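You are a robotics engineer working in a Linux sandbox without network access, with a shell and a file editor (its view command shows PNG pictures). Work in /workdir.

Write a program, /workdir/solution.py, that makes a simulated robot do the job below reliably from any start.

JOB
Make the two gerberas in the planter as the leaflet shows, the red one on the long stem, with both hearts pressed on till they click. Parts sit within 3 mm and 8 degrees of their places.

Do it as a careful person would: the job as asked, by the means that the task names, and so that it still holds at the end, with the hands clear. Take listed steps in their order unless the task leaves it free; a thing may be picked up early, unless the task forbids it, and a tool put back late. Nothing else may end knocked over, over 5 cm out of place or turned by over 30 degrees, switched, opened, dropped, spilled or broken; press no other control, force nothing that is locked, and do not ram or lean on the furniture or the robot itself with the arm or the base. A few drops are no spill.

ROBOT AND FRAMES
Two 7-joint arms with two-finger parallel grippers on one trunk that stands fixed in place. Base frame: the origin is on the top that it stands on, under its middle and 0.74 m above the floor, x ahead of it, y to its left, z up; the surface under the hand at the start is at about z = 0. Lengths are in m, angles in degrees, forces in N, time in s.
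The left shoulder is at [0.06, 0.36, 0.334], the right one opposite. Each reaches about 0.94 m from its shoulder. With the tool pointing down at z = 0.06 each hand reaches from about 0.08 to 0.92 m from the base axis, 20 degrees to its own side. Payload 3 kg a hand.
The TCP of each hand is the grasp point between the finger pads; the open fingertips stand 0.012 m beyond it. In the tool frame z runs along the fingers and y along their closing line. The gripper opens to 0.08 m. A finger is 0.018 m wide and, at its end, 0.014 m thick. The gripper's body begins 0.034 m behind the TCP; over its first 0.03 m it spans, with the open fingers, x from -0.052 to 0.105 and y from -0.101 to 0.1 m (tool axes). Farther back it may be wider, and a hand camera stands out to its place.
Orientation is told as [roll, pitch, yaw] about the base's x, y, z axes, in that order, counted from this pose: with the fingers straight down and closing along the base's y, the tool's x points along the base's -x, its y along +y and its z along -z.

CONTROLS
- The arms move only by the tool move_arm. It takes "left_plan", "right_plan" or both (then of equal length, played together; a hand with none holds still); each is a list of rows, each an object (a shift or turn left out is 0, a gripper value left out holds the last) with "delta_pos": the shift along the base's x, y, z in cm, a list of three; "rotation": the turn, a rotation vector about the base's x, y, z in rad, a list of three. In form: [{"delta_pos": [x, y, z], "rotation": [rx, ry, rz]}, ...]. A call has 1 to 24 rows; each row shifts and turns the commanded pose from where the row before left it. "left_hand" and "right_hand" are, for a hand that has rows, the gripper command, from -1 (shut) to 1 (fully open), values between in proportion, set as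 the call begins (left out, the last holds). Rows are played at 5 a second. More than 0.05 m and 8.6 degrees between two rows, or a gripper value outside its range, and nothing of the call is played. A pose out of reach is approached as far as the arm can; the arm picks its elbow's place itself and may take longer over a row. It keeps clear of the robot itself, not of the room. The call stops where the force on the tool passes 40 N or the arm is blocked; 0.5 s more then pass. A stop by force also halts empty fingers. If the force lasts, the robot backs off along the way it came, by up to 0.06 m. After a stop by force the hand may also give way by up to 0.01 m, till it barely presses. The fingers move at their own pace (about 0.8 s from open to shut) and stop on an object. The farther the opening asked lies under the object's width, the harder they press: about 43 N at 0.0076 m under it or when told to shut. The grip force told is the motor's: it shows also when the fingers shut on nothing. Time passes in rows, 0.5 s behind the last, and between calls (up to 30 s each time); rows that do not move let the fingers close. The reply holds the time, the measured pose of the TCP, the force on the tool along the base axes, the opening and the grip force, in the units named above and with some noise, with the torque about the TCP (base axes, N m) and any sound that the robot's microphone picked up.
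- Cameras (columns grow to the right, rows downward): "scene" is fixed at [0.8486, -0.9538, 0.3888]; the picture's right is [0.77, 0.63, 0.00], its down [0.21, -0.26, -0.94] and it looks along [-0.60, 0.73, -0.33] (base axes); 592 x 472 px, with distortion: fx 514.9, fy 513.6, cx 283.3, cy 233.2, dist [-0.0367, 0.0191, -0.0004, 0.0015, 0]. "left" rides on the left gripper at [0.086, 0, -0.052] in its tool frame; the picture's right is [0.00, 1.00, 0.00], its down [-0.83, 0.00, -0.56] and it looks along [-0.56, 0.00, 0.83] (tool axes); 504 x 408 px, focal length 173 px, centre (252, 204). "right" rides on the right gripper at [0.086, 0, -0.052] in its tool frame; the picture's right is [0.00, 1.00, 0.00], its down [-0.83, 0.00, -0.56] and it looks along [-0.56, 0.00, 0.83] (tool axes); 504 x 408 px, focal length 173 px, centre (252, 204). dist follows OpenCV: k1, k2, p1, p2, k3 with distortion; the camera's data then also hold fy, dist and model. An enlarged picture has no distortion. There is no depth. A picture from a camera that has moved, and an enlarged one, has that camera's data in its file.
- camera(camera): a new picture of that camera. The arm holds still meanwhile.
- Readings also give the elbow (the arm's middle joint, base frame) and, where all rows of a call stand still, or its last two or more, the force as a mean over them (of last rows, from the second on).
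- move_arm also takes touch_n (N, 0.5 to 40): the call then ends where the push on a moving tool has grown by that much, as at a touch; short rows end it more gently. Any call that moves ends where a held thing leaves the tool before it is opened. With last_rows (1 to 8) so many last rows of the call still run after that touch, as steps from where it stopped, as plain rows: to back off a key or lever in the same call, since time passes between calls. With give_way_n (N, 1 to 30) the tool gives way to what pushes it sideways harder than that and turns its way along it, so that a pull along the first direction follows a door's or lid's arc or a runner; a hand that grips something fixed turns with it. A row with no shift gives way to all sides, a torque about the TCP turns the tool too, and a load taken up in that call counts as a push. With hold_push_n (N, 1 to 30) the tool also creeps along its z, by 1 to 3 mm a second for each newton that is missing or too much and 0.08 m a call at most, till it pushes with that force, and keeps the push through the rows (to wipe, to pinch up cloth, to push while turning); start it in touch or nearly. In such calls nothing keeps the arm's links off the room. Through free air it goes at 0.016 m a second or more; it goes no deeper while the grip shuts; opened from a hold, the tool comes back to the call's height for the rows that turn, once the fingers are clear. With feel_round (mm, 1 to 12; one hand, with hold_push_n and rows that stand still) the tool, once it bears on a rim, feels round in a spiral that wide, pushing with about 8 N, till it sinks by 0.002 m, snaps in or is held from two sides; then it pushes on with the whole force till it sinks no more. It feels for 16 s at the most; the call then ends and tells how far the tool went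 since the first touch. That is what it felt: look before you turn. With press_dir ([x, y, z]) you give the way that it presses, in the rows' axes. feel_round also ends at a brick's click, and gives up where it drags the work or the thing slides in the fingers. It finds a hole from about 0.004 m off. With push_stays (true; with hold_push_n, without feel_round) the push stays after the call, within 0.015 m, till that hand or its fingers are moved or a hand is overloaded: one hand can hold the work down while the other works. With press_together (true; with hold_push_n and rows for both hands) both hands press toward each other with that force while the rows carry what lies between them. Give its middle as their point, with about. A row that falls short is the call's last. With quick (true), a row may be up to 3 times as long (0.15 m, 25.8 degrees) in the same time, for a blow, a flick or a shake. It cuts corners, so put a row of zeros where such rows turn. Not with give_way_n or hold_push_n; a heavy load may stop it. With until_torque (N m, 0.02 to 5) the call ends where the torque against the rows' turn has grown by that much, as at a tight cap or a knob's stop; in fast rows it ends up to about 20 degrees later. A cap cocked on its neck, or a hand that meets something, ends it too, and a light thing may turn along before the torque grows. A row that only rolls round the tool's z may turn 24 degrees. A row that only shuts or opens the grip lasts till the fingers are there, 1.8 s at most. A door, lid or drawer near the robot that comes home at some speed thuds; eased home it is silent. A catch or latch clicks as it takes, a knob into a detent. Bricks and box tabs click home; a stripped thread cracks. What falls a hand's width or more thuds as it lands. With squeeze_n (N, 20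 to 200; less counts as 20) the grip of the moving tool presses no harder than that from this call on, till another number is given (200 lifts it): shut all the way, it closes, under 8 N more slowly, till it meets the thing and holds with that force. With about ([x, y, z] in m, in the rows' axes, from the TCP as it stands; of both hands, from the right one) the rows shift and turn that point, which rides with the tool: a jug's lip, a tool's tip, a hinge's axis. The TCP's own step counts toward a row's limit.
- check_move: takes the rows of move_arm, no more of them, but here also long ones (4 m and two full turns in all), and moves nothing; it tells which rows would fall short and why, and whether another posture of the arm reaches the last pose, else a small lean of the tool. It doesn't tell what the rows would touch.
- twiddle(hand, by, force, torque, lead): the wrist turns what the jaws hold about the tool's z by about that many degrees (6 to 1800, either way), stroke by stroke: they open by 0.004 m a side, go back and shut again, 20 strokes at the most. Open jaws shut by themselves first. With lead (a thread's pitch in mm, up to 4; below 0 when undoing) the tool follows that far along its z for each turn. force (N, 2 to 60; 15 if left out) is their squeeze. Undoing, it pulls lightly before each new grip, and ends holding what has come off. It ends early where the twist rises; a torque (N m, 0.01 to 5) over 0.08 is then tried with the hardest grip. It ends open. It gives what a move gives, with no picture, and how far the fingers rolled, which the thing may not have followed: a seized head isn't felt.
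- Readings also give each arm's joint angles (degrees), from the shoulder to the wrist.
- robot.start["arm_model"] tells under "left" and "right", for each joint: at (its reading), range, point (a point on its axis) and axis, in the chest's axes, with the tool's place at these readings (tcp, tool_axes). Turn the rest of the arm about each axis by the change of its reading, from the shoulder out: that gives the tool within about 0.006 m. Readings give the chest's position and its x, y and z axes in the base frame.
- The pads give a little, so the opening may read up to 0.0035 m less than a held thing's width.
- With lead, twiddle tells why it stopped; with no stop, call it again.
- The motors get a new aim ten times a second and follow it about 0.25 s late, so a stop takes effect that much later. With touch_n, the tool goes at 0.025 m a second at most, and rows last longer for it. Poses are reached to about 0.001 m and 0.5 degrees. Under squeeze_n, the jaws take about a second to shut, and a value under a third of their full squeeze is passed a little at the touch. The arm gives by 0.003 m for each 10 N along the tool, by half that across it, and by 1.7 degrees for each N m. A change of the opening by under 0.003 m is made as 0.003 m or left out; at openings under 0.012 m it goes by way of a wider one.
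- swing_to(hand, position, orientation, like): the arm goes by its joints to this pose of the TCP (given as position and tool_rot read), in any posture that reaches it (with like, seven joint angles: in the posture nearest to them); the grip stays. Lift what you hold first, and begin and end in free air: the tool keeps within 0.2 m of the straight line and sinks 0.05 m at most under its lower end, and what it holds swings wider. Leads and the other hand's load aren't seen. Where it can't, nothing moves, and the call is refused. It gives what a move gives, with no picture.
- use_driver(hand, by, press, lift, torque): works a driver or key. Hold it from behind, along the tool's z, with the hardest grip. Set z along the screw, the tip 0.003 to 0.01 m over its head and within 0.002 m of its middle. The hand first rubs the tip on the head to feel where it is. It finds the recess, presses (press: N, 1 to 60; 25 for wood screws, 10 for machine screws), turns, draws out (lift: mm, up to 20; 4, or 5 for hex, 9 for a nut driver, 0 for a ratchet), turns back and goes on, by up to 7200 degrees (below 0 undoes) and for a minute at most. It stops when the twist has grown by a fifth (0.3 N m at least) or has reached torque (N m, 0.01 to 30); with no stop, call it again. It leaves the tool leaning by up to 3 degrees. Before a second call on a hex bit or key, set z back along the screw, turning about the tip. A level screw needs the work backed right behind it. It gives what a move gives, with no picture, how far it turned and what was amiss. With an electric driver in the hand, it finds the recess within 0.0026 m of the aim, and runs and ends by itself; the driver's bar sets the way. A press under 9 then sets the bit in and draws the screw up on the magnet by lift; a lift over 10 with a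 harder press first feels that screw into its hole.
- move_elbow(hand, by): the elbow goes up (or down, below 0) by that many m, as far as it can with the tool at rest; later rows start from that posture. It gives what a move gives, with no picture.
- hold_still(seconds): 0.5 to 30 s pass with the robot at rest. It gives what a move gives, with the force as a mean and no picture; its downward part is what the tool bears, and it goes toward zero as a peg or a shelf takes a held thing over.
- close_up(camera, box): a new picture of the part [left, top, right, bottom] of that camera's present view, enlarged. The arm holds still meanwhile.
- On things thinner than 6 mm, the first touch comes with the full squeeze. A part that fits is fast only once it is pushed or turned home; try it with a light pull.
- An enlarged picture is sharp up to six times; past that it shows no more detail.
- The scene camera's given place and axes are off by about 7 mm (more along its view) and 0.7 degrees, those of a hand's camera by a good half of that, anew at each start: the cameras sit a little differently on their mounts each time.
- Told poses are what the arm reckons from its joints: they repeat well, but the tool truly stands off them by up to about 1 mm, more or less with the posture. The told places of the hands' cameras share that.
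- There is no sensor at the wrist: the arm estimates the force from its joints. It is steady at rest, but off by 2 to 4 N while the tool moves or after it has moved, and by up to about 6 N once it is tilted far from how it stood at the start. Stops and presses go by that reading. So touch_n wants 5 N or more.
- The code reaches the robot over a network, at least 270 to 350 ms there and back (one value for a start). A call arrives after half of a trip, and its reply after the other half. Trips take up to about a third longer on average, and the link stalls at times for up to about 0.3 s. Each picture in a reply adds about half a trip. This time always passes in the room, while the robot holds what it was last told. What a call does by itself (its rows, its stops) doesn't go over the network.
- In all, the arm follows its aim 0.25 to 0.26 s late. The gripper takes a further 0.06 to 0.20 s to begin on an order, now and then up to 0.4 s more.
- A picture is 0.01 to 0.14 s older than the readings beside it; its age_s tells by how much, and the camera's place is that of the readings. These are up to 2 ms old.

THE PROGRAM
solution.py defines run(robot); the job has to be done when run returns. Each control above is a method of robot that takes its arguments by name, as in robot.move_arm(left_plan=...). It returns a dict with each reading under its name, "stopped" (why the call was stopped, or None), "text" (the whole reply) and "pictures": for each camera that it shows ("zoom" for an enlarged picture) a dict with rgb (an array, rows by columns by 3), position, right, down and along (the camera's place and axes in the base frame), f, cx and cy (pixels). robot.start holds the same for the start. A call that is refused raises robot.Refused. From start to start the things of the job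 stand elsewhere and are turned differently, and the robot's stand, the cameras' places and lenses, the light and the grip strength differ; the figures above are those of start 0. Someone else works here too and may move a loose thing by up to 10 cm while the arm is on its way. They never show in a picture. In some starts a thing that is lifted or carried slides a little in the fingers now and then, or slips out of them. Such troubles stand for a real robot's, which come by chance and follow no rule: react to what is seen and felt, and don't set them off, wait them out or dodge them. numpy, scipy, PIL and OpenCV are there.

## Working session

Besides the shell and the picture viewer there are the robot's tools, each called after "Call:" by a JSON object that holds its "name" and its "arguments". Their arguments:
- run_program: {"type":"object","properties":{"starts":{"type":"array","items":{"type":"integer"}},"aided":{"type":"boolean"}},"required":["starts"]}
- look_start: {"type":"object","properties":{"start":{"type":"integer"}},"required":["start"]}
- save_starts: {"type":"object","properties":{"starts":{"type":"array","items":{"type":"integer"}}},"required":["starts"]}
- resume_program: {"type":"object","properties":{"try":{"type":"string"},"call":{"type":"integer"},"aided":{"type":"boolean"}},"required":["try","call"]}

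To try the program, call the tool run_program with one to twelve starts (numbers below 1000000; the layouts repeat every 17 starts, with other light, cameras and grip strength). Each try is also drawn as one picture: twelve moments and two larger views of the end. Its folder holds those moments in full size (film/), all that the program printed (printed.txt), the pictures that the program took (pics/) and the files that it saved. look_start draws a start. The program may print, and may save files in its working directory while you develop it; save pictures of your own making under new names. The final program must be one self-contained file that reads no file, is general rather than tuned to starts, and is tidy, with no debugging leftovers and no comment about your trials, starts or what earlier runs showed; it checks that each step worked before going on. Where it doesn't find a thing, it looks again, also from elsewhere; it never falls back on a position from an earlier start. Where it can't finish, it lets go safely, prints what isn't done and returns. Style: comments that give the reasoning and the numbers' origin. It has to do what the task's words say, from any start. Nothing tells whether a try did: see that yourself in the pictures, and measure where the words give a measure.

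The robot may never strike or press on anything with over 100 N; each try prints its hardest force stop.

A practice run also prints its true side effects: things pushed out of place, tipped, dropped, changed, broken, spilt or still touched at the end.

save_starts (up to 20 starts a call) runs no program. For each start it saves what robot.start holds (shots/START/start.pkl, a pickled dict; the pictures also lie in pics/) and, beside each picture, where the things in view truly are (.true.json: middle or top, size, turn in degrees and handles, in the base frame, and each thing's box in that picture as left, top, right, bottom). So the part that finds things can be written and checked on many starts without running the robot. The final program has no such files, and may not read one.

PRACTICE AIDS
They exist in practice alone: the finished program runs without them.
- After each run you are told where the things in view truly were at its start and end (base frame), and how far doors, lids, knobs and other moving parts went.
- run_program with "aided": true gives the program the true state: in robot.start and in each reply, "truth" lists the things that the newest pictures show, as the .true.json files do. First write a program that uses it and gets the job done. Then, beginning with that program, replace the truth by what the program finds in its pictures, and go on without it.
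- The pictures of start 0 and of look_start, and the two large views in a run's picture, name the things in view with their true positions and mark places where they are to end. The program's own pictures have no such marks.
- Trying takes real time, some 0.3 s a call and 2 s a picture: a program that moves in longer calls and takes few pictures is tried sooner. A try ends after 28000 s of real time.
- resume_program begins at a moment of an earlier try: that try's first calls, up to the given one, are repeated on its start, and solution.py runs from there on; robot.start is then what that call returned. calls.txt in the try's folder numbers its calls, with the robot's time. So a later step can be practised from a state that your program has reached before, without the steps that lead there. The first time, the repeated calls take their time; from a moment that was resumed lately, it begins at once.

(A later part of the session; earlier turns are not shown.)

```bash
cd /workdir; sed -n 470,915p src/f_job.py
```

```text
    def destination(self, kind, flower, room):
        """Where a part's foot goes in, how deep, and what it is meant to touch there."""
        if kind in STEMS:
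            return self.sockets[flower], SOCKET_DEPTH, [room.planter]
        tip = self.sockets[flower] + (STEMS[flower].height - SOCKET_DEPTH) * UP
        rings = [step[flower] for step in STEPS].index(kind) - 1
        own = [part for part in room.parts if apart(part.point, tip) < 0.01]
        if self.flowers[flower]:
            tip = self.flowers[flower][0].point
        return tip, PIN - rings * SEPAL.height, own

    def in_bloom(self):
        """The room as it will be with both flowers standing."""
        room = Room()
        room.leaflet, room.planter, room.block = self.room.leaflet, self.room.planter, self.room.block
        room.parts = [part for part in self.loose() if part.kind not in STEMS]
        for socket, stem in zip(self.sockets, STEMS):
            tip = socket + (stem.height - SOCKET_DEPTH) * UP
            room.parts += [Part(stem, tip), Part(LARGE_RED, tip - 0.019 * UP), Part(SMALL_RED, tip - 0.008 * UP)]
        return room

    def supports(self, part):
        """The planter or the block, if a part lies on top of it."""
        return [box for box in (self.room.planter, self.room.block) if box and part.middle()[2] > box[0][2]
                and part.kind not in STEMS and abs(part.axis[2]) > 0.97]

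    def choose(self, room, part, flower=None):
        """The best grasp with which the part goes straight to its flower; else one to fetch it to a better place."""
        direct, fetch, placing = [], [], []
        for shift in (0, 0.021, -0.021):
            for pitch in FETCHING_PITCHES:
                for hand in self.hands:
                    # An upright tool grips best, and a hand that is at work already saves a change of arms.
                    cost = 0.008 * abs(pitch) + 0.15 * abs(shift) + 0.0005 * (hand in self.resting)
                    held = as_gripped(part.kind, pitch, shift)
                    taking = ease(room, hand, pick_route(part, held))
                    fetch.append(Grasp(taking - cost, hand, held, False))
                    if flower is not None and pitch in PLACING_PITCHES and not shift:
                        fitting = ease(room, hand, place_route(held, *self.destination(part.kind, flower, room)))
                        direct.append(Grasp(min(taking, fitting) - cost, hand, held, True))
                        placing.append(fitting - cost)
                if max(grasp.worth for grasp in direct or fetch) > 0.018 - 0.008 * abs(pitch):
                    break
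            if part.kind in STEMS or max(grasp.worth for grasp in fetch) > 0.012:
                break
        if part.kind not in STEMS and max(grasp.worth for grasp in fetch) < 0.004:
            fetch += [Grasp(ease(room, hand, pick_route(part, held)) - 0.005, hand, held, False)
                      for held in by_the_corners(part.kind) for hand in self.hands]
        best, fetch = (max(grasps, key=lambda grasp: grasp.worth) for grasps in (direct or fetch, fetch))
        return best if part.kind in STEMS or best.worth > min(fetch.worth, max(placing, default=1)) - 0.005 else fetch

    def choose_fallen(self, part):
        """The best grasp for a part that lies anyhow. The less the tool leans, the surer its grip;
        and a part that is taken from its top needn't be turned over."""
        kind = part.kind
        if kind not in STEMS:
            grips = [(0.003 * abs(lean) + cost, grip(kind, lean))
                     for lean in LEANS for cost, grip in ((0, by_the_hub), (0.002, upside_down))]
        else:
            grips = [(0.0003 * rank, by_the_shaft(kind, pitch)) for rank, pitch in enumerate(SHAFT_PITCHES)]
            grips += [(0.003 * abs(pitch), as_gripped(kind, pitch)) for pitch in FETCHING_PITCHES if part.axis[2] > 0.7]
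        routes = [(cost, held, pick_route(part, held, self.supports(part))) for cost, held in grips]
        return max((Grasp(min(ease(self.room, hand, route), 0.01) - cost, hand, held, False)
                    for cost, held, route in routes for hand in self.hands), key=lambda grasp: grasp.worth)

    def pick(self, part, grasp):
        hand, kind, route = grasp.hand, part.kind, pick_route(part, grasp.held, self.supports(part))
        if not hand.calibrated:
            self.calibrate(hand)
        hand.grip(route.scene["opening"])
        axes = self.approach(hand, route)
        # A fallen part has just been measured from three sides, and is taken as it was found.
        if part.stands():
            part.point = self.measure(hand, route, axes, outline_of(kind), part.point, kind.name)
        first, _, near, grip = route.places(axes)
        try:
            hand.go(near, axes, wary=True)
            hand.go(grip, wary=True)
            hand.settle(grip)
            self.close_on(hand, part, grasp.held.width)
        except Trouble as trouble:
            part.sure = False
            hand.grip(route.scene["opening"])
            hand.go(hand.tcp + first - grip)
            raise Lost(str(trouble)) from None
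        self.room.parts.remove(part)
        if kind in STEMS and part.stands():
            self.holes[kind] = level(part.point) + BLOCK[2] * UP
        hand.go(first)
        if kind in STEMS and not wrong_way(hand.held):
            hand.remeasure()

    @staticmethod
    def close_on(hand, part, width):
        """Close the fingers on a part, watching how it shifts. Where that can't be seen, it counts as held askew."""
        held = Part(part.kind, (part.point - hand.tcp) @ hand.axes, part.axis @ hand.axes)
        before = hand.sighted(held, held.axis) if part.stands() else None
        hand.grip(0)
        if hand.opening < 0.75 * width - 0.002:
            raise Trouble(f"the fingers missed the {part.kind.name}")
        # Seen this flat, an outline's small errors count for more; they drop out of the part's later shifts.
        hand.bias = held.point - (before or held).point
        held.point[1], held.width = 0, hand.opening
        after = before and np.linalg.norm(hand.bias) < 0.004 and hand.holds(width) and hand.sighted(held, held.axis)
        if after:
            held.point = after.point + hand.bias
        hand.held, hand.askew = held, not after

    def lower(self, hand, mouth, depth):
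        """Thread the held part and bring it to bear on its seat."""
        kind, foot = hand.held.kind, hand.held.foot()
        # The chamfers catch it from 1.9 mm off; where it lands on the rim, a step to each side is tried.
        for along, beside in ((0, 0), (0.002, 0), (-0.002, 0), (0, 0.002), (0, -0.002)):
            hand.settle(mouth + 0.003 * UP + along * camera_side(hand.axes) + beside * hand.axes[:, 1], foot)
            # Heights are known to about 2 mm, and the arm gives by 2 mm under a few newtons.
            bears = hand.push(-(0.007 + depth) * UP, 7) or hand.push(-0.003 * UP, 7)
            short = hand.carried().foot()[2] - mouth[2] + depth
            if short < depth - 0.0035:
                break
            hand.rise(0.005)
        if bears and short < (HEART_TRAVEL + 0.0015 if kind is HEART else 0.003):
            return
        hand.rise(depth - short + 0.03)
        if not bears:
            raise Lost(f"there was nothing under the {kind.name}")
        hand.askew = True
        raise Trouble(f"the {kind.name} stopped {1000 * short:.0f} mm short of its seat")

    def press_home(self, hand, mouth):
        """Press the held heart down, in steps of some 7 N, until it clicks. That takes under 20 N."""
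        start = hand.force[2]
        while not hand.clicked() and hand.force[2] - start < 26 and hand.strain[2] > -0.02:
            if hand.push(level(mouth - hand.carried().foot()) - 0.004 * UP, 15) and not hand.strain.any():
                break
        hand.rise(0.0005)

    def thread(self, hand, flower, route):
        """Carry the held part to its flower and put it on its seat."""
        kind, fitted = hand.held.kind, self.flowers[flower]
        mouth, depth, _ = self.destination(kind, flower, self.room)
        axes = self.approach(hand, route)
        if kind in STEMS:
            mouth = self.sockets[flower] = self.measure(hand, route, axes, SOCKET_OUTLINE, mouth, "socket")
        else:
            mouth = fitted[0].point = self.measure(hand, route, axes, pin_outline(len(fitted) - 1), mouth, "stem's tip")
        hand.go(mouth + 0.03 * UP - axes @ hand.held.foot(), axes)
        hand.remeasure()
        if abs(upright_pitch(hand.held) - np.arcsin(axes[2, 0])) > np.radians(2):
            raise Trouble(f"the {kind.name} has swung in the fingers")
        self.lower(hand, mouth, depth)
        if kind is HEART:
            self.press_home(hand, mouth)
        # The stem has 1 degree of play in its socket and stays as it is left, so it is set upright again.
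        hand.go(hand.tcp + level(mouth - hand.carried().foot()))

    def shows(self, hand, part, flower):
        """Whether a flower looks as it should with this part on it. The ring below may pass for a missing one."""
        fitted = self.flowers[flower]
        tip, view = (fitted + [part])[0].point, hand.look_at(part.point, 0.035)
        outline, point = (HEART_OUTLINE, part.point) if part.kind is HEART else (pin_outline(len(fitted)), tip)
        return outline.sight(view, point, UP, 0.005)[1] > 0.3

    def feel_for(self, hand, part, held):
        """Close the fingers where a part has its seat, and tell whether it is there. A heart is then pressed home."""
        grip, there = part.point + HEART_TRAVEL * (part.kind is HEART) * UP - hand.axes @ held.point, False
        hand.go(grip + 0.04 * UP)
        try:
            hand.go(grip, wary=True)
            hand.grip(0)
            there = hand.holds(part.kind.width)
            if there and part.kind is HEART:
                hand.held = held
                self.press_home(hand, part.point)
        except Trouble as trouble:
            print(trouble)
        hand.let_go(part.kind.width + 0.012)
        hand.rise(0.09)
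        return there

    def place(self, hand, flower, route):
        """Fit the held part, and see that it sits. One that slips out over its flower may well drop on to its seat."""
        kind, held = hand.held.kind, as_gripped(hand.held.kind, upright_pitch(hand.held))
        hand.sounds, slipped = "", False
        try:
            self.thread(hand, flower, route)
        except Slipped as slip:
            if apart(hand.tcp, self.sockets[flower]) > 0.1:
                raise
            print(slip)
            slipped = True
        hand.let_go(route.scene["opening"])
        hand.rise(0.09)
        mouth, depth, skip = self.destination(kind, flower, self.room)
        part = Part(kind, mouth + (kind.height - depth) * UP)
        if slipped:
            self.approach(hand, place_route(held, mouth, depth, skip))
        if not self.shows(hand, part, flower) or slipped and not self.feel_for(hand, part, held):
            raise Slipped(f"the {kind.name} is not on its seat")
        self.flowers[flower].append(part)
        self.room.parts.append(part)
        if kind is HEART and not hand.clicked():
            self.undone.append(f"no click was heard from the {COLOURS[flower]} flower's heart")
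            self.feel_for(hand, part, held)
            if not hand.clicked():
                # The robot's guard may have cut the press short, so it is tried in another posture as well.
                hand.shun()
                self.approach(hand, place_route(held, mouth, depth, skip + [part]))
                self.feel_for(hand, part, held)
            if hand.clicked():
                self.undone.pop()

    def free_spot(self, hand):
        """A bare place on the table that this hand reaches, and from which its part can go straight to its flower."""
        room, kind = self.in_bloom(), hand.held.kind
        flower = next(k for k in (0, 1) if kind in [step[k] for step in STEPS[len(self.flowers[k]):]])
        room.parts += self.loose(SHORT_STEM) + self.loose(LONG_STEM)
        grid = GRID[::17, ::17].reshape(-1, 3)
        grid = grid[[cv2.pointPolygonTest(self.table, (x, y), True) > 0.02 for x, y, _ in grid]]
        plinths = [to_plinth(grid, either.arm.shoulder) for either in self.hands]
        free = np.minimum.reduce([room.distance(grid + 0.01 * UP), *plinths])
        target = self.destination(kind, flower, room)
        placing = place_route(as_gripped(kind, 0), *target)
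        placer = max(self.hands, key=lambda either: ease(room, either, placing) + 0.002 * (either is hand))
        # Room of more than 8 cm is no better; then the nearer place wins, unless the arms have to fold up tight there.
        worth = (np.minimum(free - kind.radius, 0.08) - 0.05 * (apart(grid, hand.tcp) + apart(grid, target[0]))
                 + 0.3 * np.minimum(grid[:, 0], 0.22))
        best, spot = SCANT, None
        for i in np.argsort(-worth):
            if best < 0.02 and free[i] > kind.radius + 0.015:
                gap = ease(room, placer, pick_route(Part(kind, grid[i] + kind.height * UP), as_gripped(kind, 0)))
                if gap > best:
                    gap = min(gap, ease(self.room, hand, laying_route(hand.held, grid[i])))
                if gap > best:
                    best, spot = gap, grid[i]
        if spot is None:
            raise Trouble(f"no place to lay the {kind.name} down")
        return spot

    def lay_down(self, hand):
        """Put the held part on a free spot of the table."""
        kind, route = hand.held.kind, laying_route(hand.held, self.free_spot(hand))
        axes = self.approach(hand, route)
        first, near, _ = route.places(axes)
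        hand.go(near, axes, wary=True)
        hand.push(-0.015 * UP, 6)
        hand.go(hand.tcp)
        part = hand.carried()
        if kind not in STEMS:
            part = Part(kind, level(part.middle()) + kind.height * UP)
        part.sure = kind not in STEMS and hand.carried().axis[2] > 0.98
        self.room.parts.append(part)
        hand.let_go(route.scene["opening"])
        hand.go(first)

    def meeting(self, giver, held):
        """Postures for the two hands, facing each other with their fingers crosswise, to pass a part; or None."""
        def fingerless(hand, q):
            middles, radii, link = hand.arm.balls(q)
            return middles[link < 7], radii[link < 7]

        taker, best, found = giver.other, 0.012, None
        toward = unit(taker.arm.shoulder - giver.arm.shoulder)
        for x, z in ((0.4, 0.45), (0.3, 0.6), (0.3, 0.42), (0.42, 0.6), (0.22, 0.7), (0.33, 0.75), (0.2, 0.55)):
            for lean in ((0, 0, 0), (0, 0, 0.7), (0.6, 0, 0), (-0.6, 0, 0), (0, 0, -0.5), (0, 0, 1.7), (0, 0, -1.7)):
                part = Part(held.kind, (x, 0, z), unit(toward + lean))
                ours, theirs = (postures(self.room, hand, passing_route(part, grip, distances))
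                                for hand, grip, distances in ((giver, giver.held, [0]), (taker, held, [0.1, 0.05, 0])))
                pairs = [(one, two) for one in ours for two in theirs
                         if abs(one.axes[:, 1] @ two.axes[:, 1]) < 0.1 or held.kind in STEMS]
                for one, two in sorted(pairs, key=lambda pair: -pair[0].worth - pair[1].worth)[:40]:
                    between = between_balls(*fingerless(giver, one.q[0]), *fingerless(taker, two.q[-1]))
                    gap = min(one.gap, two.gap, between.min())
                    if gap > best:
                        best, found = gap, (one, two)
                if best > 0.025:
                    return found
        return found

    def hand_over(self, giver):
        """Pass a part that is held the wrong way up to the other hand, top first. Tells whether it could."""
        taker, kind = giver.other, giver.held.kind
        # The two arms' reckonings differ by up to 2 mm, so the part is taken like a fallen one.
        held = by_the_hub(kind, 0)
        # A giver that leans by over 40 degrees is in the way.
        ways = self.meeting(giver, held) if kind in STEMS or abs(upright_pitch(giver.held)) > 2.4 else None
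        if ways is None:
            return False
        taker.grip(kind.width + 0.014)
        self.travel(giver, ways[0].q)
        axes = ways[1].axes
        giver.go(giver.arm.frames(ways[0].q[0])[6][0], ways[0].axes)
        if not self.follow(taker, ways[1].q[:1]):
            raise Trouble(f"no free way for the {taker.name} arm")
        grip = giver.carried().point - axes @ held.point
        try:
            taker.go(grip - 0.025 * axes[:, 2], axes)
            taker.go(grip, wary=True)
            taker.grip(0)
            if not taker.holds(kind.width):
                raise Trouble(f"the {taker.name} hand missed the {kind.name}")
            giver.let_go(min(giver.held.width + 0.02, JAWS))
            taker.held, taker.askew = held, True
        finally:
            if not taker.held:
                taker.grip(kind.width + 0.014)
            taker.go(grip - (0.14 if kind in STEMS else 0.1) * axes[:, 2])
        return True

    def put_back(self, hand):
        """Stand the held stem in its hole in the block again."""
        kind = hand.held.kind
        route = place_route(hand.held, self.holes[kind], BLOCK[2], [self.room.block])
        axes = self.approach(hand, route)
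        hand.go(route.places(axes)[-2], axes, wary=True)
        hand.push(-(BLOCK[2] + 0.013) * UP, 6)
        hand.go(hand.tcp)
        self.room.parts.append(Part(kind, level(hand.carried().point) + kind.height * UP))
        hand.let_go(route.scene["opening"])
        hand.rise(0.09)

    def set_aside(self, hand):
        """Be rid of a part that can't be fitted as it is held, so that it can be taken anew."""
        held = hand.held
        if wrong_way(held) and self.hand_over(hand):
            if held.kind in STEMS:
                hand.other.remeasure()
            else:
                self.lay_down(hand.other)
        elif held.kind in self.holes and not wrong_way(held):
            self.put_back(hand)
        else:
            self.lay_down(hand)

    def awkward(self):
        """A part that has to be moved before the work goes on, and a grasp for it; or None."""
        # A fallen part may lie on others, so it comes first.
        for part in sorted(self.loose(), key=lambda part: -part.middle()[2]):
            if not part.stands():
                grasp = self.choose_fallen(part)
                if grasp.worth > -0.1:
                    return part, grasp
        # Before the first stem is set, so do those that the standing flowers would make harder to get at.
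        # With under 3 mm to spare a grasp may well fail, so there any chance is taken while it lasts.
        for part in self.loose() if not self.flowers[0] else ():
            if part.kind not in STEMS and part.stands():
                later = self.choose(self.in_bloom(), part).worth
                if later < 0.008:
                    grasp = self.choose(self.room, part)
                    if grasp.worth > (later + 0.004 if later > 0.003 else -0.1):
                        return part, grasp
        return None

    def advance(self, kind, flower):
        """One move towards fitting the next part of a flower."""
        hand = next((hand for hand in self.hands if hand.held), None)
        if hand is None:
            self.account_for_parts()
            options = [(part, self.choose(self.room, part, flower)) for part in self.loose(kind) if part.stands()]
            best = max(options, key=lambda option: option[1].worth + 0.1 * option[1].direct, default=(None, None))
            part, grasp = self.awkward() or best
            if part is None:
                raise Impasse(f"the {kind.name} lies where no hand can take it")
            self.pick(part, grasp)
            hand = grasp.hand
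            if not grasp.direct:
                return self.set_aside(hand)
        # Beyond these pitches the camera would see too little. A stem's lean can be measured, a ring's can't.
        upright = (-0.3 if kind in STEMS else -0.1) < upright_pitch(hand.held) < 0.8
        if hand.held.kind is kind and upright and (kind in STEMS or not hand.askew):
            route = place_route(hand.held, *self.destination(kind, flower, self.room))
            if ease(self.room, hand, route) > 0:
                return self.place(hand, flower, route)
        self.set_aside(hand)

    def fit(self, kind, flower):
        """Keep at a step until it is done, looking round anew whenever something has got lost."""
        before, lost, troubles = len(self.flowers[flower]), False, []
        for _ in range(25):
            try:
                if lost:
                    self.take_stock()
                lost = False
                self.advance(kind, flower)
            except Trouble as trouble:
                print(trouble)
                troubles.append(type(trouble))
                lost = lost or isinstance(trouble, Lost)
                # A slip is no fault of the posture.
                for hand in self.hands if not isinstance(trouble, Slipped) else ():
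                    hand.shun()
            if len(self.flowers[flower]) > before:
                for hand in self.hands:
                    hand.shunned, hand.bound_for = [], None
                return
            if len(troubles) == 12 or troubles.count(Impasse) == 3:
                break
        raise Trouble(f"the {kind.name} could not be fitted")

    def work(self):
        self.survey()
        for step in STEPS:
            for flower, kind in enumerate(step):
                self.fit(kind, flower)

    def leave(self):
        """Put down what is still held, and raise both arms clear of the work."""
        for hand in sorted(self.hands, key=lambda hand: not hand.held):
            try:
                if hand.held:
                    hand.shunned = []
                    self.set_aside(hand)
            except Trouble as trouble:
                print(trouble)
            try:
                if hand.held:
                    # With no better place, it is let go straight below, where it first touches.
                    hand.push(-hand.carried().foot()[2] * UP, 6)
                    hand.go(hand.tcp)
                    hand.let_go(0.05)
                    hand.rise(0.06)
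                if self.room.leaflet:
                    self.rest(hand, hand.other.q[None])
            except Trouble as trouble:
                print(trouble)

    def report(self):
        undone = list(self.undone)
        for flower, parts in enumerate(self.flowers):
            missing = [step[flower].name for step in STEPS[len(parts):]]
            if missing:
                undone.append(f"the {COLOURS[flower]} flower lacks its " + ", ".join(missing))
        print("Not done: " + "; ".join(undone) if undone else "Both gerberas are made.")


def run(robot):
    job = Job(robot)
    # Whatever ends the work, the hands still let go and clear off.
    for stage in (job.work, job.leave):
        try:
            stage()
        except Exception as trouble:
            print(trouble)
    job.report()
```

```bash
cd /workdir; cat src/d_hand.py; cat src/a_kin.py
```

```text
# ---------------------------------------------------------------- one arm, hand and camera

CAMERA = np.array([0.086, 0, -0.052])                       # in the tool's axes, as drawn
CAMERA_AXES = np.array([[0, 1, 0], [-0.8267, 0, -0.5626], [-0.5626, 0, 0.8267]]).T


class Trouble(Exception):
    """A step did not work out; what was begun has to be taken up anew."""


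class Refusal(Trouble):
    """The robot would not do as it was told, and nothing has moved."""


class Lost(Trouble):
    """A thing is not where it was last seen."""


class Slipped(Lost):
    """A part has dropped out of the fingers."""


class Impasse(Lost):
    """There is nothing to try, short of looking at it all anew."""


class Hand:
    """Commands to one arm. The readings are shared with the other hand."""

    def __init__(self, robot, name, readings):
        self.robot, self.name, self.readings = robot, name, readings
        self.arm = Arm(name, robot.start)
        self.lens = robot.start["pictures"][name]
        self.other = None
        self.mount = np.zeros(6)        # how the camera sits off its drawn place: shift and turn, in its axes
        self.calibrated = False
        self.held = None                # the part in the fingers, in the tool's axes
        self.bias = 0                   # what to add to where its outline seems to be
        self.askew = False              # whether it has shown not to sit there as it should
        self.strain = np.zeros(3)       # how far the arm's aim lies beyond the tool, which bears on something
        self.sounds = ""
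        self.bound_for = None           # the tool's place and axes at the end of the route that it follows
        self.shunned = []               # such ends at which the present step has gone wrong

    @property
    def tcp(self):
        return np.array(self.readings[self.name + "_position"])

    @property
    def axes(self):
        return Rotation.from_euler("xyz", self.readings[self.name + "_tool_rot"], degrees=True).as_matrix() @ TOOL_DOWN

    @property
    def q(self):
        return np.radians(self.readings[self.name + "_joint angles"]) * self.arm.sign

    @property
    def opening(self):
        return self.readings[self.name + "_width"]

    @property
    def force(self):
        return np.array(self.readings[self.name + "_wrist_force"])

    def load(self):
        return self.held.balls() if self.held else ()

    def carried(self, part=None):
        """The held part, or another that is given in the tool's axes, in the base frame."""
        part = part or self.held
        return Part(part.kind, self.tcp + self.axes @ part.point, self.axes @ part.axis)

    def call(self, control, **arguments):
        try:
            reply = getattr(self.robot, control)(**arguments)
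        except self.robot.Refused as refusal:
            raise Refusal(f"{control} was refused: {refusal}") from None
        self.readings.update((key, reply[key]) for key in reply.keys() & self.readings.keys())
        self.sounds += str(reply.get("heard", ""))
        if self.held and ("left the tool" in str(reply.get("stopped")) or self.opening < 0.4 * self.held.width):
            kind, self.held, self.strain = self.held.kind, None, np.zeros(3)
            raise Slipped(f"the {kind.name} has slipped out of the fingers")
        return reply

    def rows(self, shift, spin=np.zeros(3), step=0.03):
        n = int(np.clip(np.ceil(max(np.linalg.norm(shift) / step, np.linalg.norm(spin) / 0.1)), 1, 24))
        return {self.name + "_plan": [{"delta_pos": (100 * shift / n).tolist(), "rotation": (spin / n).tolist()}] * n}

    def push(self, shift, force):
        """Move slowly against something, until the push has grown by the force. Tells whether the tool bears on it."""
        aim = self.tcp + self.strain + shift
        stopped = self.call("move_arm", touch_n=force, **self.rows(shift, step=0.002))["stopped"]
        self.strain = np.zeros(3) if stopped else aim - self.tcp
        return bool(stopped) or self.strain[2] < -0.0012

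    def go(self, tcp, axes=None, wary=False):
        """Move straight through free air; a wary move ends at a touch."""
        for _ in range(2):
            spin = np.zeros(3) if axes is None else Rotation.from_matrix(axes @ self.axes.T).as_rotvec()
            rows, self.strain = self.rows(tcp - self.tcp - self.strain, spin), np.zeros(3)
            stopped = self.call("move_arm", **rows, **(dict(touch_n=10) if wary else {}))["stopped"]
            # A touch at the very end of the way does no harm.
            if np.linalg.norm(tcp - self.tcp) < (0.0015 if stopped else 0.003):
                return
            if stopped:
                break
        raise Trouble(f"the {self.name} hand did not get there: {stopped or 'out of reach'}")

    def rise(self, height):
        self.go(self.tcp + height * UP)

    def settle(self, place, spot=np.zeros(3)):
        """Bring a spot that rides with the tool within 0.7 mm of a place; the joints don't move by much less."""
        for _ in range(4):
            miss = place - self.tcp - self.axes @ spot
            if np.linalg.norm(miss) < 0.0007:
                return
            self.go(self.tcp + miss)

    def can_go(self, *places):
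        """Whether the robot's own guard against meeting itself lets the hand go straight from place to place."""
        rows = [row for shift in np.diff([self.tcp, *places], axis=0) for row in self.rows(shift)[self.name + "_plan"]]
        return not any("fall short" in key for key in self.call("check_move", **{self.name + "_plan": rows[:24]}))

    def swing(self, way):
        """Move the joints straight from posture to posture, in legs short enough for swing_to's own limits.
        Tells whether it got to the end; it halts before, where the arm has chosen a posture over 11 degrees off."""
        self.strain, legs = np.zeros(3), [self.q]
        for goal in way:
            count = int((abs(goal - legs[-1]) / [0.8, 0.7, 0.9, 0.9, 1.2, 1.0, 2.2]).max()) + 1
            legs += list(np.linspace(legs[-1], goal, count + 1)[1:])
        for last, q in zip(legs, legs[1:]):
            if abs(last - self.q).max() > 0.2:
                return False
            tcp, axes = self.arm.frames(q)[6]
            try:
                reply = self.call("swing_to", hand=self.name, position=tcp.tolist(), orientation=roll_pitch_yaw(axes),
                                  like=np.degrees(q * self.arm.sign).tolist())
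            except Refusal:
                reply = self.trace(q)
            if reply["stopped"] or np.linalg.norm(tcp - self.tcp) > 0.01:
                raise Trouble(f"the {self.name} arm's swing was stopped: {reply['stopped']}")
        return True

    def trace(self, goal):
        """The same way in rows, which may pass nearer to the other arm than swing_to does."""
        tcp, axes = self.arm.frames(np.linspace(self.q, goal, 25))[6]
        spins = Rotation.from_matrix(axes[1:] @ np.swapaxes(axes[:-1], 1, 2)).as_rotvec()
        plan = {self.name + "_plan": [{"delta_pos": (100 * shift).tolist(), "rotation": spin.tolist()}
                                      for shift, spin in zip(np.diff(tcp, axis=0), spins)]}
        if any("fall short" in key for key in self.call("check_move", **plan)):
            raise Trouble(f"the {self.name} arm would meet the robot itself")
        return self.call("move_arm", **plan)

    def grip(self, opening):
        self.call("move_arm", **{self.name + "_plan": [{}], self.name + "_hand": opening / 0.04 - 1})

    def holds(self, width):
        """The pads give, so the opening reads up to 3.5 mm under the width."""
        return -0.0036 < self.opening - width < 0.003

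    def let_go(self, opening):
        self.held = None
        self.grip(opening)

    def clicked(self):
        return "snap" in self.sounds or "click" in self.sounds

    def shun(self):
        if self.bound_for:
            self.shunned.append(self.bound_for)
        self.bound_for = None

    def seated(self, eye, axes):
        """The camera's true place and axes, from those that it has as drawn."""
        return eye + axes @ self.mount[:3], axes @ Rotation.from_rotvec(self.mount[3:]).as_matrix()

    def seen_through(self, picture):
        """A picture that this camera has just taken."""
        axes = np.column_stack([picture["right"], picture["down"], picture["along"]])
        return View(picture, *self.seated(self.tcp + axes @ (CAMERA @ CAMERA_AXES), axes))

    def look(self):
        return self.seen_through(self.call("camera", camera=self.name)["pictures"][self.name])

    def look_closely(self, places):
        """The whole picture at four times the size, with the detail filled in where these places are."""
        whole = self.look()
        width, height = whole.size
        rgb = cv2.resize(whole.rgb, None, fx=4, fy=4, interpolation=cv2.INTER_CUBIC)
        tiles = np.floor(whole.pixels(places) / whole.size * 4).astype(int)
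        for (i, j), count in zip(*np.unique(tiles, axis=0, return_counts=True)):
            if 0 <= i < 4 and 0 <= j < 4 and count > 0.01 * len(places):
                box = (np.array([i, j, i + 1, j + 1]) * np.tile(whole.size, 2) / 4).tolist()
                tile = self.call("close_up", camera=self.name, box=box)["pictures"]["zoom"]["rgb"]
                area = rgb[j * height:(j + 1) * height, i * width:(i + 1) * width]
                # Each picture has its own exposure.
                gain = np.median(area, (0, 1)) / np.maximum(np.median(tile, (0, 1)), 1)
                area[:] = np.clip(cv2.resize(np.asarray(tile), (width, height)) * gain, 0, 255)
        cx, cy = 4 * (whole.middle + 0.5)
        return View(dict(rgb=rgb, f=4 * whole.f, cx=cx, cy=cy), whole.eye, whole.axes)

    def look_at(self, points, margin):
        """An enlarged picture that holds these points with a margin round them."""
        right, down, along = (self.axes @ CAMERA_AXES).T
        whole = self.seen_through(dict(self.lens, right=right, down=down, along=along))
        points = np.reshape(points, (-1, 3))
        pixels, margin = whole.pixels(points), margin * max(map(whole.scale, points))
        # Six times is the most that shows more detail.
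        half = whole.size * np.clip(((np.ptp(pixels, axis=0) / 2 + margin) / whole.size).max(), 1 / 12, 1 / 2)
        middle = np.clip((pixels.min(0) + pixels.max(0)) / 2, half, whole.size - half)
        box = np.r_[middle - half, middle + half].tolist()
        return self.seen_through(self.call("close_up", camera=self.name, box=box)["pictures"]["zoom"])

    def sighted(self, expected, flat):
        """A part between the fingers as the camera shows it, both in the tool's axes; or None.
        One view can't tell depth, so the part is taken to have moved only square to the direction flat."""
        part = self.carried(expected)
        view = (self.look_at([part.point, part.point - 0.06 * part.axis], 0.015) if part.kind in STEMS
                else self.look_at(part.point, part.kind.width + 0.003))
        ray, match = outline_of(part.kind).sight(view, part.point, part.axis, 0.008)
        if match < 0.3:
            return None
        flat = self.axes @ flat
        point = view.eye + ray * ((part.point - view.eye) @ flat / (ray @ flat))
        return Part(part.kind, (point - self.tcp) @ self.axes, expected.axis)

    def remeasure(self):
        """Find how the held part sits now. Its weight may have drawn it down along its axis,
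        and a stem that has met something may have swung about the closing line, which the pads hold least."""
        held, part = self.held, self.carried()
        if held.kind not in STEMS:
            seen = self.sighted(Part(held.kind, held.point - self.bias, held.axis), np.cross(CLOSING, held.axis))
            if seen is None:
                self.askew = True
                raise Trouble(f"the {held.kind.name} is not between the fingers as it should be")
            held.point += held.axis * ((seen.point + self.bias - held.point) @ held.axis)
            return
        outline, whole = stem_outline(held.kind), self.look_at([part.point, part.foot() - 0.03 * part.axis], 0.015)
        length = held.point @ held.axis
        pivot, lengths = held.point - length * held.axis, length + np.arange(-0.03, 0.005, 0.0005)[:, None]
        options = []
        for swing in np.radians(np.arange(-16, 16.1, 0.5) if self.askew else [0]):
            axis = turn(1, swing) @ held.axis
            tips = self.tcp + (pivot + lengths * axis) @ self.axes.T
            scores = outline.match(whole, tips, self.axes @ axis) - 0.3 * abs(swing)
            options.append((scores.max(), Part(held.kind, tips[scores.argmax()], self.axes @ axis)))
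        part = max(options, key=lambda option: option[0])[1]
        views = [self.look_at([part.point, part.point - 0.06 * part.axis], 0.015), self.look_at(part.foot(), 0.03)]
        # The camera can't tell a shift towards itself from a lean, so the stem is taken to stay between the pads.
        shifts = 0.0003 * np.array([part.axis, self.axes[:, 1]])
        point, axis, _ = outline.polish(views, part.point, part.axis, shifts, 0.003 * across(part.axis))
        self.held = Part(held.kind, (point - self.tcp) @ self.axes, axis @ self.axes)
"""Make the two potted gerberas: stems, sepal rings, large rings, small rings and hearts, in the leaflet's order.

1. The hand cameras find the leaflet by stereo, which tells where the wall is. From high above they then
   find the planter, the stem block and the loose parts by colour and size, to a few millimetres.
2. A ring's hole catches a stem's tip from 1.9 mm off, and the cameras sit some 4 mm off their told places.
   So each camera is first set up on a ring's hub, and every part, socket and tip is measured anew from
   close by, by fitting its outline to enlarged pictures.
3. The robot keeps clear of itself but not of the room, so postures and ways are planned here, with the
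   arms as strings of balls. Whichever hand has the more room takes a part; the other waits up high.
4. Each step is checked: a grip by the opening, a seat by touch, depth and a look, a heart by its click.
   A part that was moved or has fallen is searched for from several sides, and laid ready again.

Lengths are in m, angles in rad and places in the base frame, unless something else is said.
"""
from collections import namedtuple

import cv2
import numpy as np
from scipy.ndimage import map_coordinates
from scipy.optimize import least_squares, minimize
from scipy.sparse.csgraph import dijkstra
from scipy.spatial.transform import Rotation

UP = np.array([0.0, 0.0, 1.0])
CLOSING = np.array([0.0, 1.0, 0.0])         # the fingers' closing line, in the tool's axes
TOOL_DOWN = np.diag([-1.0, 1.0, -1.0])      # the tool's axes at roll = pitch = yaw = 0


# ---------------------------------------------------------------- geometry

def unit(v):
    v = np.asarray(v, float)
    return v / np.maximum(np.linalg.norm(v, axis=-1, keepdims=True), 1e-12)


def dot(a, b):
    return np.sum(a * b, axis=-1)


def turn(axis, angle):
    """Rotation matrices about the coordinate axis 0, 1 or 2; the angle may be an array."""
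    angle = np.asarray(angle, float)
    i, j = (axis + 1) % 3, (axis + 2) % 3
    m = np.zeros(angle.shape + (3, 3))
    m[..., axis, axis] = 1
    m[..., i, i] = m[..., j, j] = np.cos(angle)
    m[..., j, i] = np.sin(angle)
    m[..., i, j] = -np.sin(angle)
    return m


def tool_axes(yaw, pitch=0.0):
    """The tool turned by yaw and leaning about its closing line; a pitch above 0 lifts the camera."""
    return turn(2, yaw) @ turn(1, pitch) @ TOOL_DOWN


def roll_pitch_yaw(axes):
    """The tool's axes as the robot tells them, in degrees."""
    m = axes @ TOOL_DOWN
    yaw = np.arctan2(m[1, 0], m[0, 0])
    m = turn(2, -yaw) @ m
    return np.degrees([np.arctan2(-m[1, 2], m[1, 1]), np.arctan2(-m[2, 0], m[0, 0]), yaw]).tolist()


def heading(angle):
    return np.array([np.cos(angle), np.sin(angle), 0.0])


def circle(count):
    return np.array([heading(2 * np.pi * k / count) for k in range(count)])


def level(v):
    return v * np.array([1.0, 1.0, 0.0])


def apart(a, b):
    """Distance along the table."""
    return np.linalg.norm(level(a - b), axis=-1)


def across(axis):
    """Two unit vectors square to an axis."""
    first = unit(np.cross(axis, np.eye(3)[np.argmin(abs(axis))]))
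    return np.array([first, np.cross(axis, first)])


def tipped(axis):
    """A rotation that takes the upright to an axis."""
    return np.column_stack([*across(axis), axis])


# ---------------------------------------------------------------- the arms

class Arm:
    """Kinematics and outline of one arm. Joint angles are in radians and unmirrored."""

    def __init__(self, name, start):
        model = start["arm_model"][name]
        point, axis = np.array(model["point"]), np.array(model["axis"])
        self.name = name
        self.shoulder = np.array(start["chest position"]) + point[0]
        # One arm is the other's mirror image, and counts its roll joints the other way round.
        mirror = np.sign(axis[0][2])
        self.sign = np.array([mirror, 1, mirror, 1, mirror, 1, mirror])
        limits = np.radians(model["range"]) * self.sign[:, None]
        self.low, self.high = limits.min(1), limits.max(1)
        self.upper = np.linalg.norm(point[2] - point[1])
        self.crank = np.linalg.norm(point[3] - point[2])
        self.fore = abs((point[4] - point[3]) @ axis[4])
        self.length = abs((np.array(model["tcp"]) - point[5]) @ axis[6])
        self.offset = np.linalg.norm(np.cross(point[6] - point[5], axis[6]))
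        # The elbow is kept 15 degrees short of straight, lest it snap through; that costs 1 cm of reach.
        self.low[3] = np.arctan2(self.crank, self.upper) + np.arctan2(self.crank, self.fore) + np.radians(15)

    def frames(self, q):
        """Origin and axes of the seven links; the last is the tool's, with the TCP as origin."""
        q = np.asarray(q, float)
        steps = [(0, 0, 0), (0, 0, 0), (0, 0, self.upper), (self.crank, 0, 0),
                 (-self.crank, 0, self.fore), (0, 0, 0), (-self.offset, 0, self.length)]
        p, r, out = self.shoulder + np.zeros(q.shape[:-1] + (3,)), np.eye(3), []
        for k, step in enumerate(steps):
            p = p + r @ np.array(step, float)
            r = r @ turn(1 if k % 2 else 2, q[..., k])
            out.append((p, r))
        return out

    def facing(self, tcp, z):
        """The way square to the tool's z that, seen from above, leads to the shoulder."""
        back = level(self.shoulder - tcp)
        back = back - UP * (dot(back, z) / np.minimum(z[..., 2], -0.1))[..., None]
        return unit(back - z * dot(back, z)[..., None])

    def solve(self, tcp, axes, swivel):
        """Joints for tool poses (arrays broadcast), and their room to the nearest limit (below 0: none).

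        The swivel turns the wrist about the tool's z, away from where it faces the shoulder;
        that fixes the arm's one spare freedom, and 0 is the elbow straight up."""
        swivel = np.asarray(swivel, float)[..., None]
        x, z = axes[..., 0], axes[..., 2]
        back = self.facing(tcp, z)
        x6 = back * np.cos(swivel) + np.cross(z, back) * np.sin(swivel)
        y6 = np.cross(z, x6)
        z = z + 0 * x6
        reach = tcp - self.length * z + self.offset * x6 - self.shoulder
        d = np.linalg.norm(reach, axis=-1)
        a, b = np.hypot(self.upper, self.crank), np.hypot(self.fore, self.crank)
        bend_a, bend_b = np.arctan2(self.crank, self.upper), np.arctan2(self.crank, self.fore)
        cos_elbow = (d * d - a * a - b * b) / (2 * a * b)
        q4 = np.arccos(np.clip(cos_elbow, -1, 1)) + bend_a + bend_b
        # The forearm lies on a cone round the line from shoulder to wrist, square to the wrist's axis.
        cone = np.arccos(np.clip((d * d + b * b - a * a) / (2 * d * b), -1, 1)) + bend_b
        u = unit(reach)
        ux, uz = dot(u, x6), dot(u, z)
        cos_wrist = np.cos(cone) / np.hypot(ux, uz)
        q6 = np.arctan2(-ux, uz) - np.arccos(np.clip(cos_wrist, -1, 1))
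        z5 = z * np.cos(q6)[..., None] - x6 * np.sin(q6)[..., None]
        y4 = unit(np.cross(u, z5))
        x4 = np.cross(y4, z5)
        q5 = np.arctan2(-dot(y6, x4), dot(y6, y4))
        z3 = z5 * np.cos(q4)[..., None] - x4 * np.sin(q4)[..., None]
        q7 = np.arctan2(dot(x, y6), dot(x, x6))
        q7 = (q7 - self.low[6] + 0.2) % (2 * np.pi) + self.low[6] - 0.2
        # Of the two shoulder postures take the one that faces the wrist.
        side = np.where(dot(z3[..., :2], reach[..., :2]) < 0, -1.0, 1.0)
        q1 = np.arctan2(side * z3[..., 1], side * z3[..., 0])
        q2 = side * np.arccos(np.clip(z3[..., 2], -1, 1))
        y2 = np.stack([-np.sin(q1), np.cos(q1), 0 * q1], -1)
        q3 = np.arctan2(-dot(y4, np.cross(y2, z3)), dot(y4, y2))
        q = np.stack(np.broadcast_arrays(q1, q2, q3, q4, q5, q6, q7), -1)
        return q, np.where((abs(cos_elbow) < 1) & (abs(cos_wrist) < 1), self.play(q), -1.0)

    def play(self, q):
        return np.minimum(q - self.low, self.high - q).min(-1)

    def track(self, q, shift):
        """Joints after the tool has gone straight by a shift, as in rows, where the arm moves them as little as it can.

        Also their least room on the way; none near a dead point, where they have to rush and the arm
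        would swing its elbow wide. Elsewhere a joint turns by under 5 degrees for a centimetre."""
        def step(q):
            frames = self.frames(q)
            axis = np.stack([axes[..., 1 if k % 2 else 2] for k, (_, axes) in enumerate(frames)], -2)
            lever = frames[6][0][..., None, :] - np.stack([origin for origin, _ in frames], -2)
            rates = np.concatenate([np.cross(axis, lever), axis], -1)
            return (rates @ np.linalg.solve(np.swapaxes(rates, -1, -2) @ rates + 1e-8 * np.eye(6), twist))[..., 0]

        count = int(np.linalg.norm(shift, axis=-1).max() / 0.035) + 1
        twist, room = np.concatenate([shift, 0 * shift], -1)[..., None] / count, self.play(q)
        for _ in range(count):
            change = step(q + step(q) / 2)
            q = q + change
            calm = abs(change).max(-1) < 0.01 + 9 * np.linalg.norm(shift, axis=-1) / count
            room = np.where(calm, np.minimum(room, self.play(q)), -1.0)
        return q, room

    def balls(self, q, opening=0.05, load=()):
        """Middles and radii of balls that cover the arm, and the link that each belongs to.
        The fingers count as link 7; the load, given as (x, y, z, radius) in the tool's axes, as link 8."""
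        fingers = [(7, x, side * (opening / 2 + out), z, radius) for side in (-1, 1)
                   for x, out, z, radius in FINGER_BALLS]
        table = np.array(ARM_BALLS + fingers + [(8, *ball) for ball in load])
        link = table[:, 0].astype(int)
        table[link < 6, 2] *= self.sign[0]
        middles = [origin[..., None, :] + table[np.minimum(link, 6) == k, 1:4] @ np.swapaxes(axes, -1, -2)
                   for k, (origin, axes) in enumerate(self.frames(q))]
        return np.concatenate(middles, -2), table[:, 4], link


# (link, x, y, z, radius) in the links' axes, as the castings and the hand measure in the scene camera.
ARM_BALLS = (
    [(0, 0, y, z, 0.062) for y, z in ((0, -0.16), (-0.01, -0.1), (-0.04, -0.04), (-0.07, 0))]
    + [(1, 0, y, z, 0.06) for y, z in ((0.07, 0), (0.04, 0.05), (0, 0.11), (0, 0.17))]
    + [(2, x, y, z, 0.058) for x, y, z in ((0, 0, -0.09), (0.035, 0.03, -0.04), (0.082, 0.055, 0))]
    + [(3, x, y, z, 0.058) for x, y, z in ((0, -0.055, 0), (-0.04, -0.03, 0.04), (-0.082, 0, 0.09))]
    + [(4, 0, y, z, r) for y, z, r in ((0, -0.23, 0.058), (0.035, -0.18, 0.05), (0.065, -0.13, 0.04),
                                       (0.08, -0.07, 0.042), (0.08, 0, 0.05), (0.035, 0, 0.05))]
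    + [(5, x, 0, z, r) for x, z, r in ((0, 0, 0.055), (-0.088, -0.03, 0.052), (-0.088, 0.02, 0.052),
                                       (-0.088, 0.07, 0.048))]
    + [(6, 0, y, -0.054, 0.022) for y in (-0.079, -0.053, -0.026, 0, 0.026, 0.053, 0.079)]
    + [(6, 0, y, -0.08, 0.028) for y in (-0.073, -0.037, 0, 0.037, 0.073)]
    + [(6, x, y, -0.043, 0.01) for x in (-0.009, 0.009) for y in (-0.092, 0.092)]
    + [(6, -0.036, 0, -0.06, 0.021), (6, -0.036, 0, -0.076, 0.021), (6, 0.092, 0, -0.062, 0.023),
       (6, 0.065, 0, -0.095, 0.016), (6, 0, 0, -0.12, 0.046), (6, 0, -0.06, -0.122, 0.026),
       (6, 0, 0.06, -0.122, 0.026)])
# (x, distance outward from the pad, z, radius): a finger is 18 mm wide and thickens towards its root.
FINGER_BALLS = ((0, 0.007, 0.002, 0.01), (0, 0.009, -0.01, 0.012), (0, 0.014, -0.025, 0.015))


def to_box(points, middle, axes, half):
    """Distance from points to a box (below 0 inside)."""
    over = abs((points - middle) @ axes) - half
    return np.linalg.norm(np.maximum(over, 0), axis=-1) + np.minimum(over.max(-1), 0)


def to_rod(points, a, b, radius):
    """Distance from points to a rod with round ends."""
    a, b = np.asarray(a, float), np.asarray(b, float)
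    t = np.clip((points - a) @ (b - a) / max((b - a) @ (b - a), 1e-12), 0, 1)
    return np.linalg.norm(points - a - t[..., None] * (b - a), axis=-1) - radius


def to_drum(points, foot, radius, height, axis=UP):
    """Distance from points to a cylinder."""
    up = (points - foot) @ axis
    side = np.linalg.norm(points - foot - up[..., None] * axis, axis=-1) - radius
    end = abs(up - height / 2) - height / 2
    return np.hypot(np.maximum(side, 0), np.maximum(end, 0)) + np.minimum(np.maximum(side, end), 0)


def to_mast(points):
    """Distance to the robot's camera mast on the base axis: foot, plate and leaning pole (measured in pictures)."""
    return np.minimum.reduce([
        to_drum(points, np.zeros(3), 0.05, 0.065), to_drum(points, np.zeros(3), 0.034, 0.09),
        to_box(points, np.array([-0.018, 0, 0.101]), np.eye(3), np.array([0.096, 0.025, 0.012])),
        to_rod(points, (0, 0, 0.11), (-0.19, 0, 0.95), 0.021)])


def to_plinth(points, shoulder):
    """Distance to the fixed casting under a shoulder, which reaches 0.155 m back."""
    foot = level(shoulder)
    return np.minimum.reduce([
        to_drum(points, foot, 0.062, 0.15), to_drum(points, foot, 0.078, 0.06),
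        to_box(points, foot + [-0.085, 0, 0.045], np.eye(3), np.array([0.07, 0.075, 0.045])),
        to_box(points, foot + [-0.085, 0, 0.008], np.eye(3), np.array([0.07, 0.097, 0.008]))])


def to_guard(points, shoulder):
    """Distance to the drum round an arm's foot that the robot itself keeps the hands out of (as check_move tells)."""
    return to_drum(points, level(shoulder), 0.098, 0.16)
```

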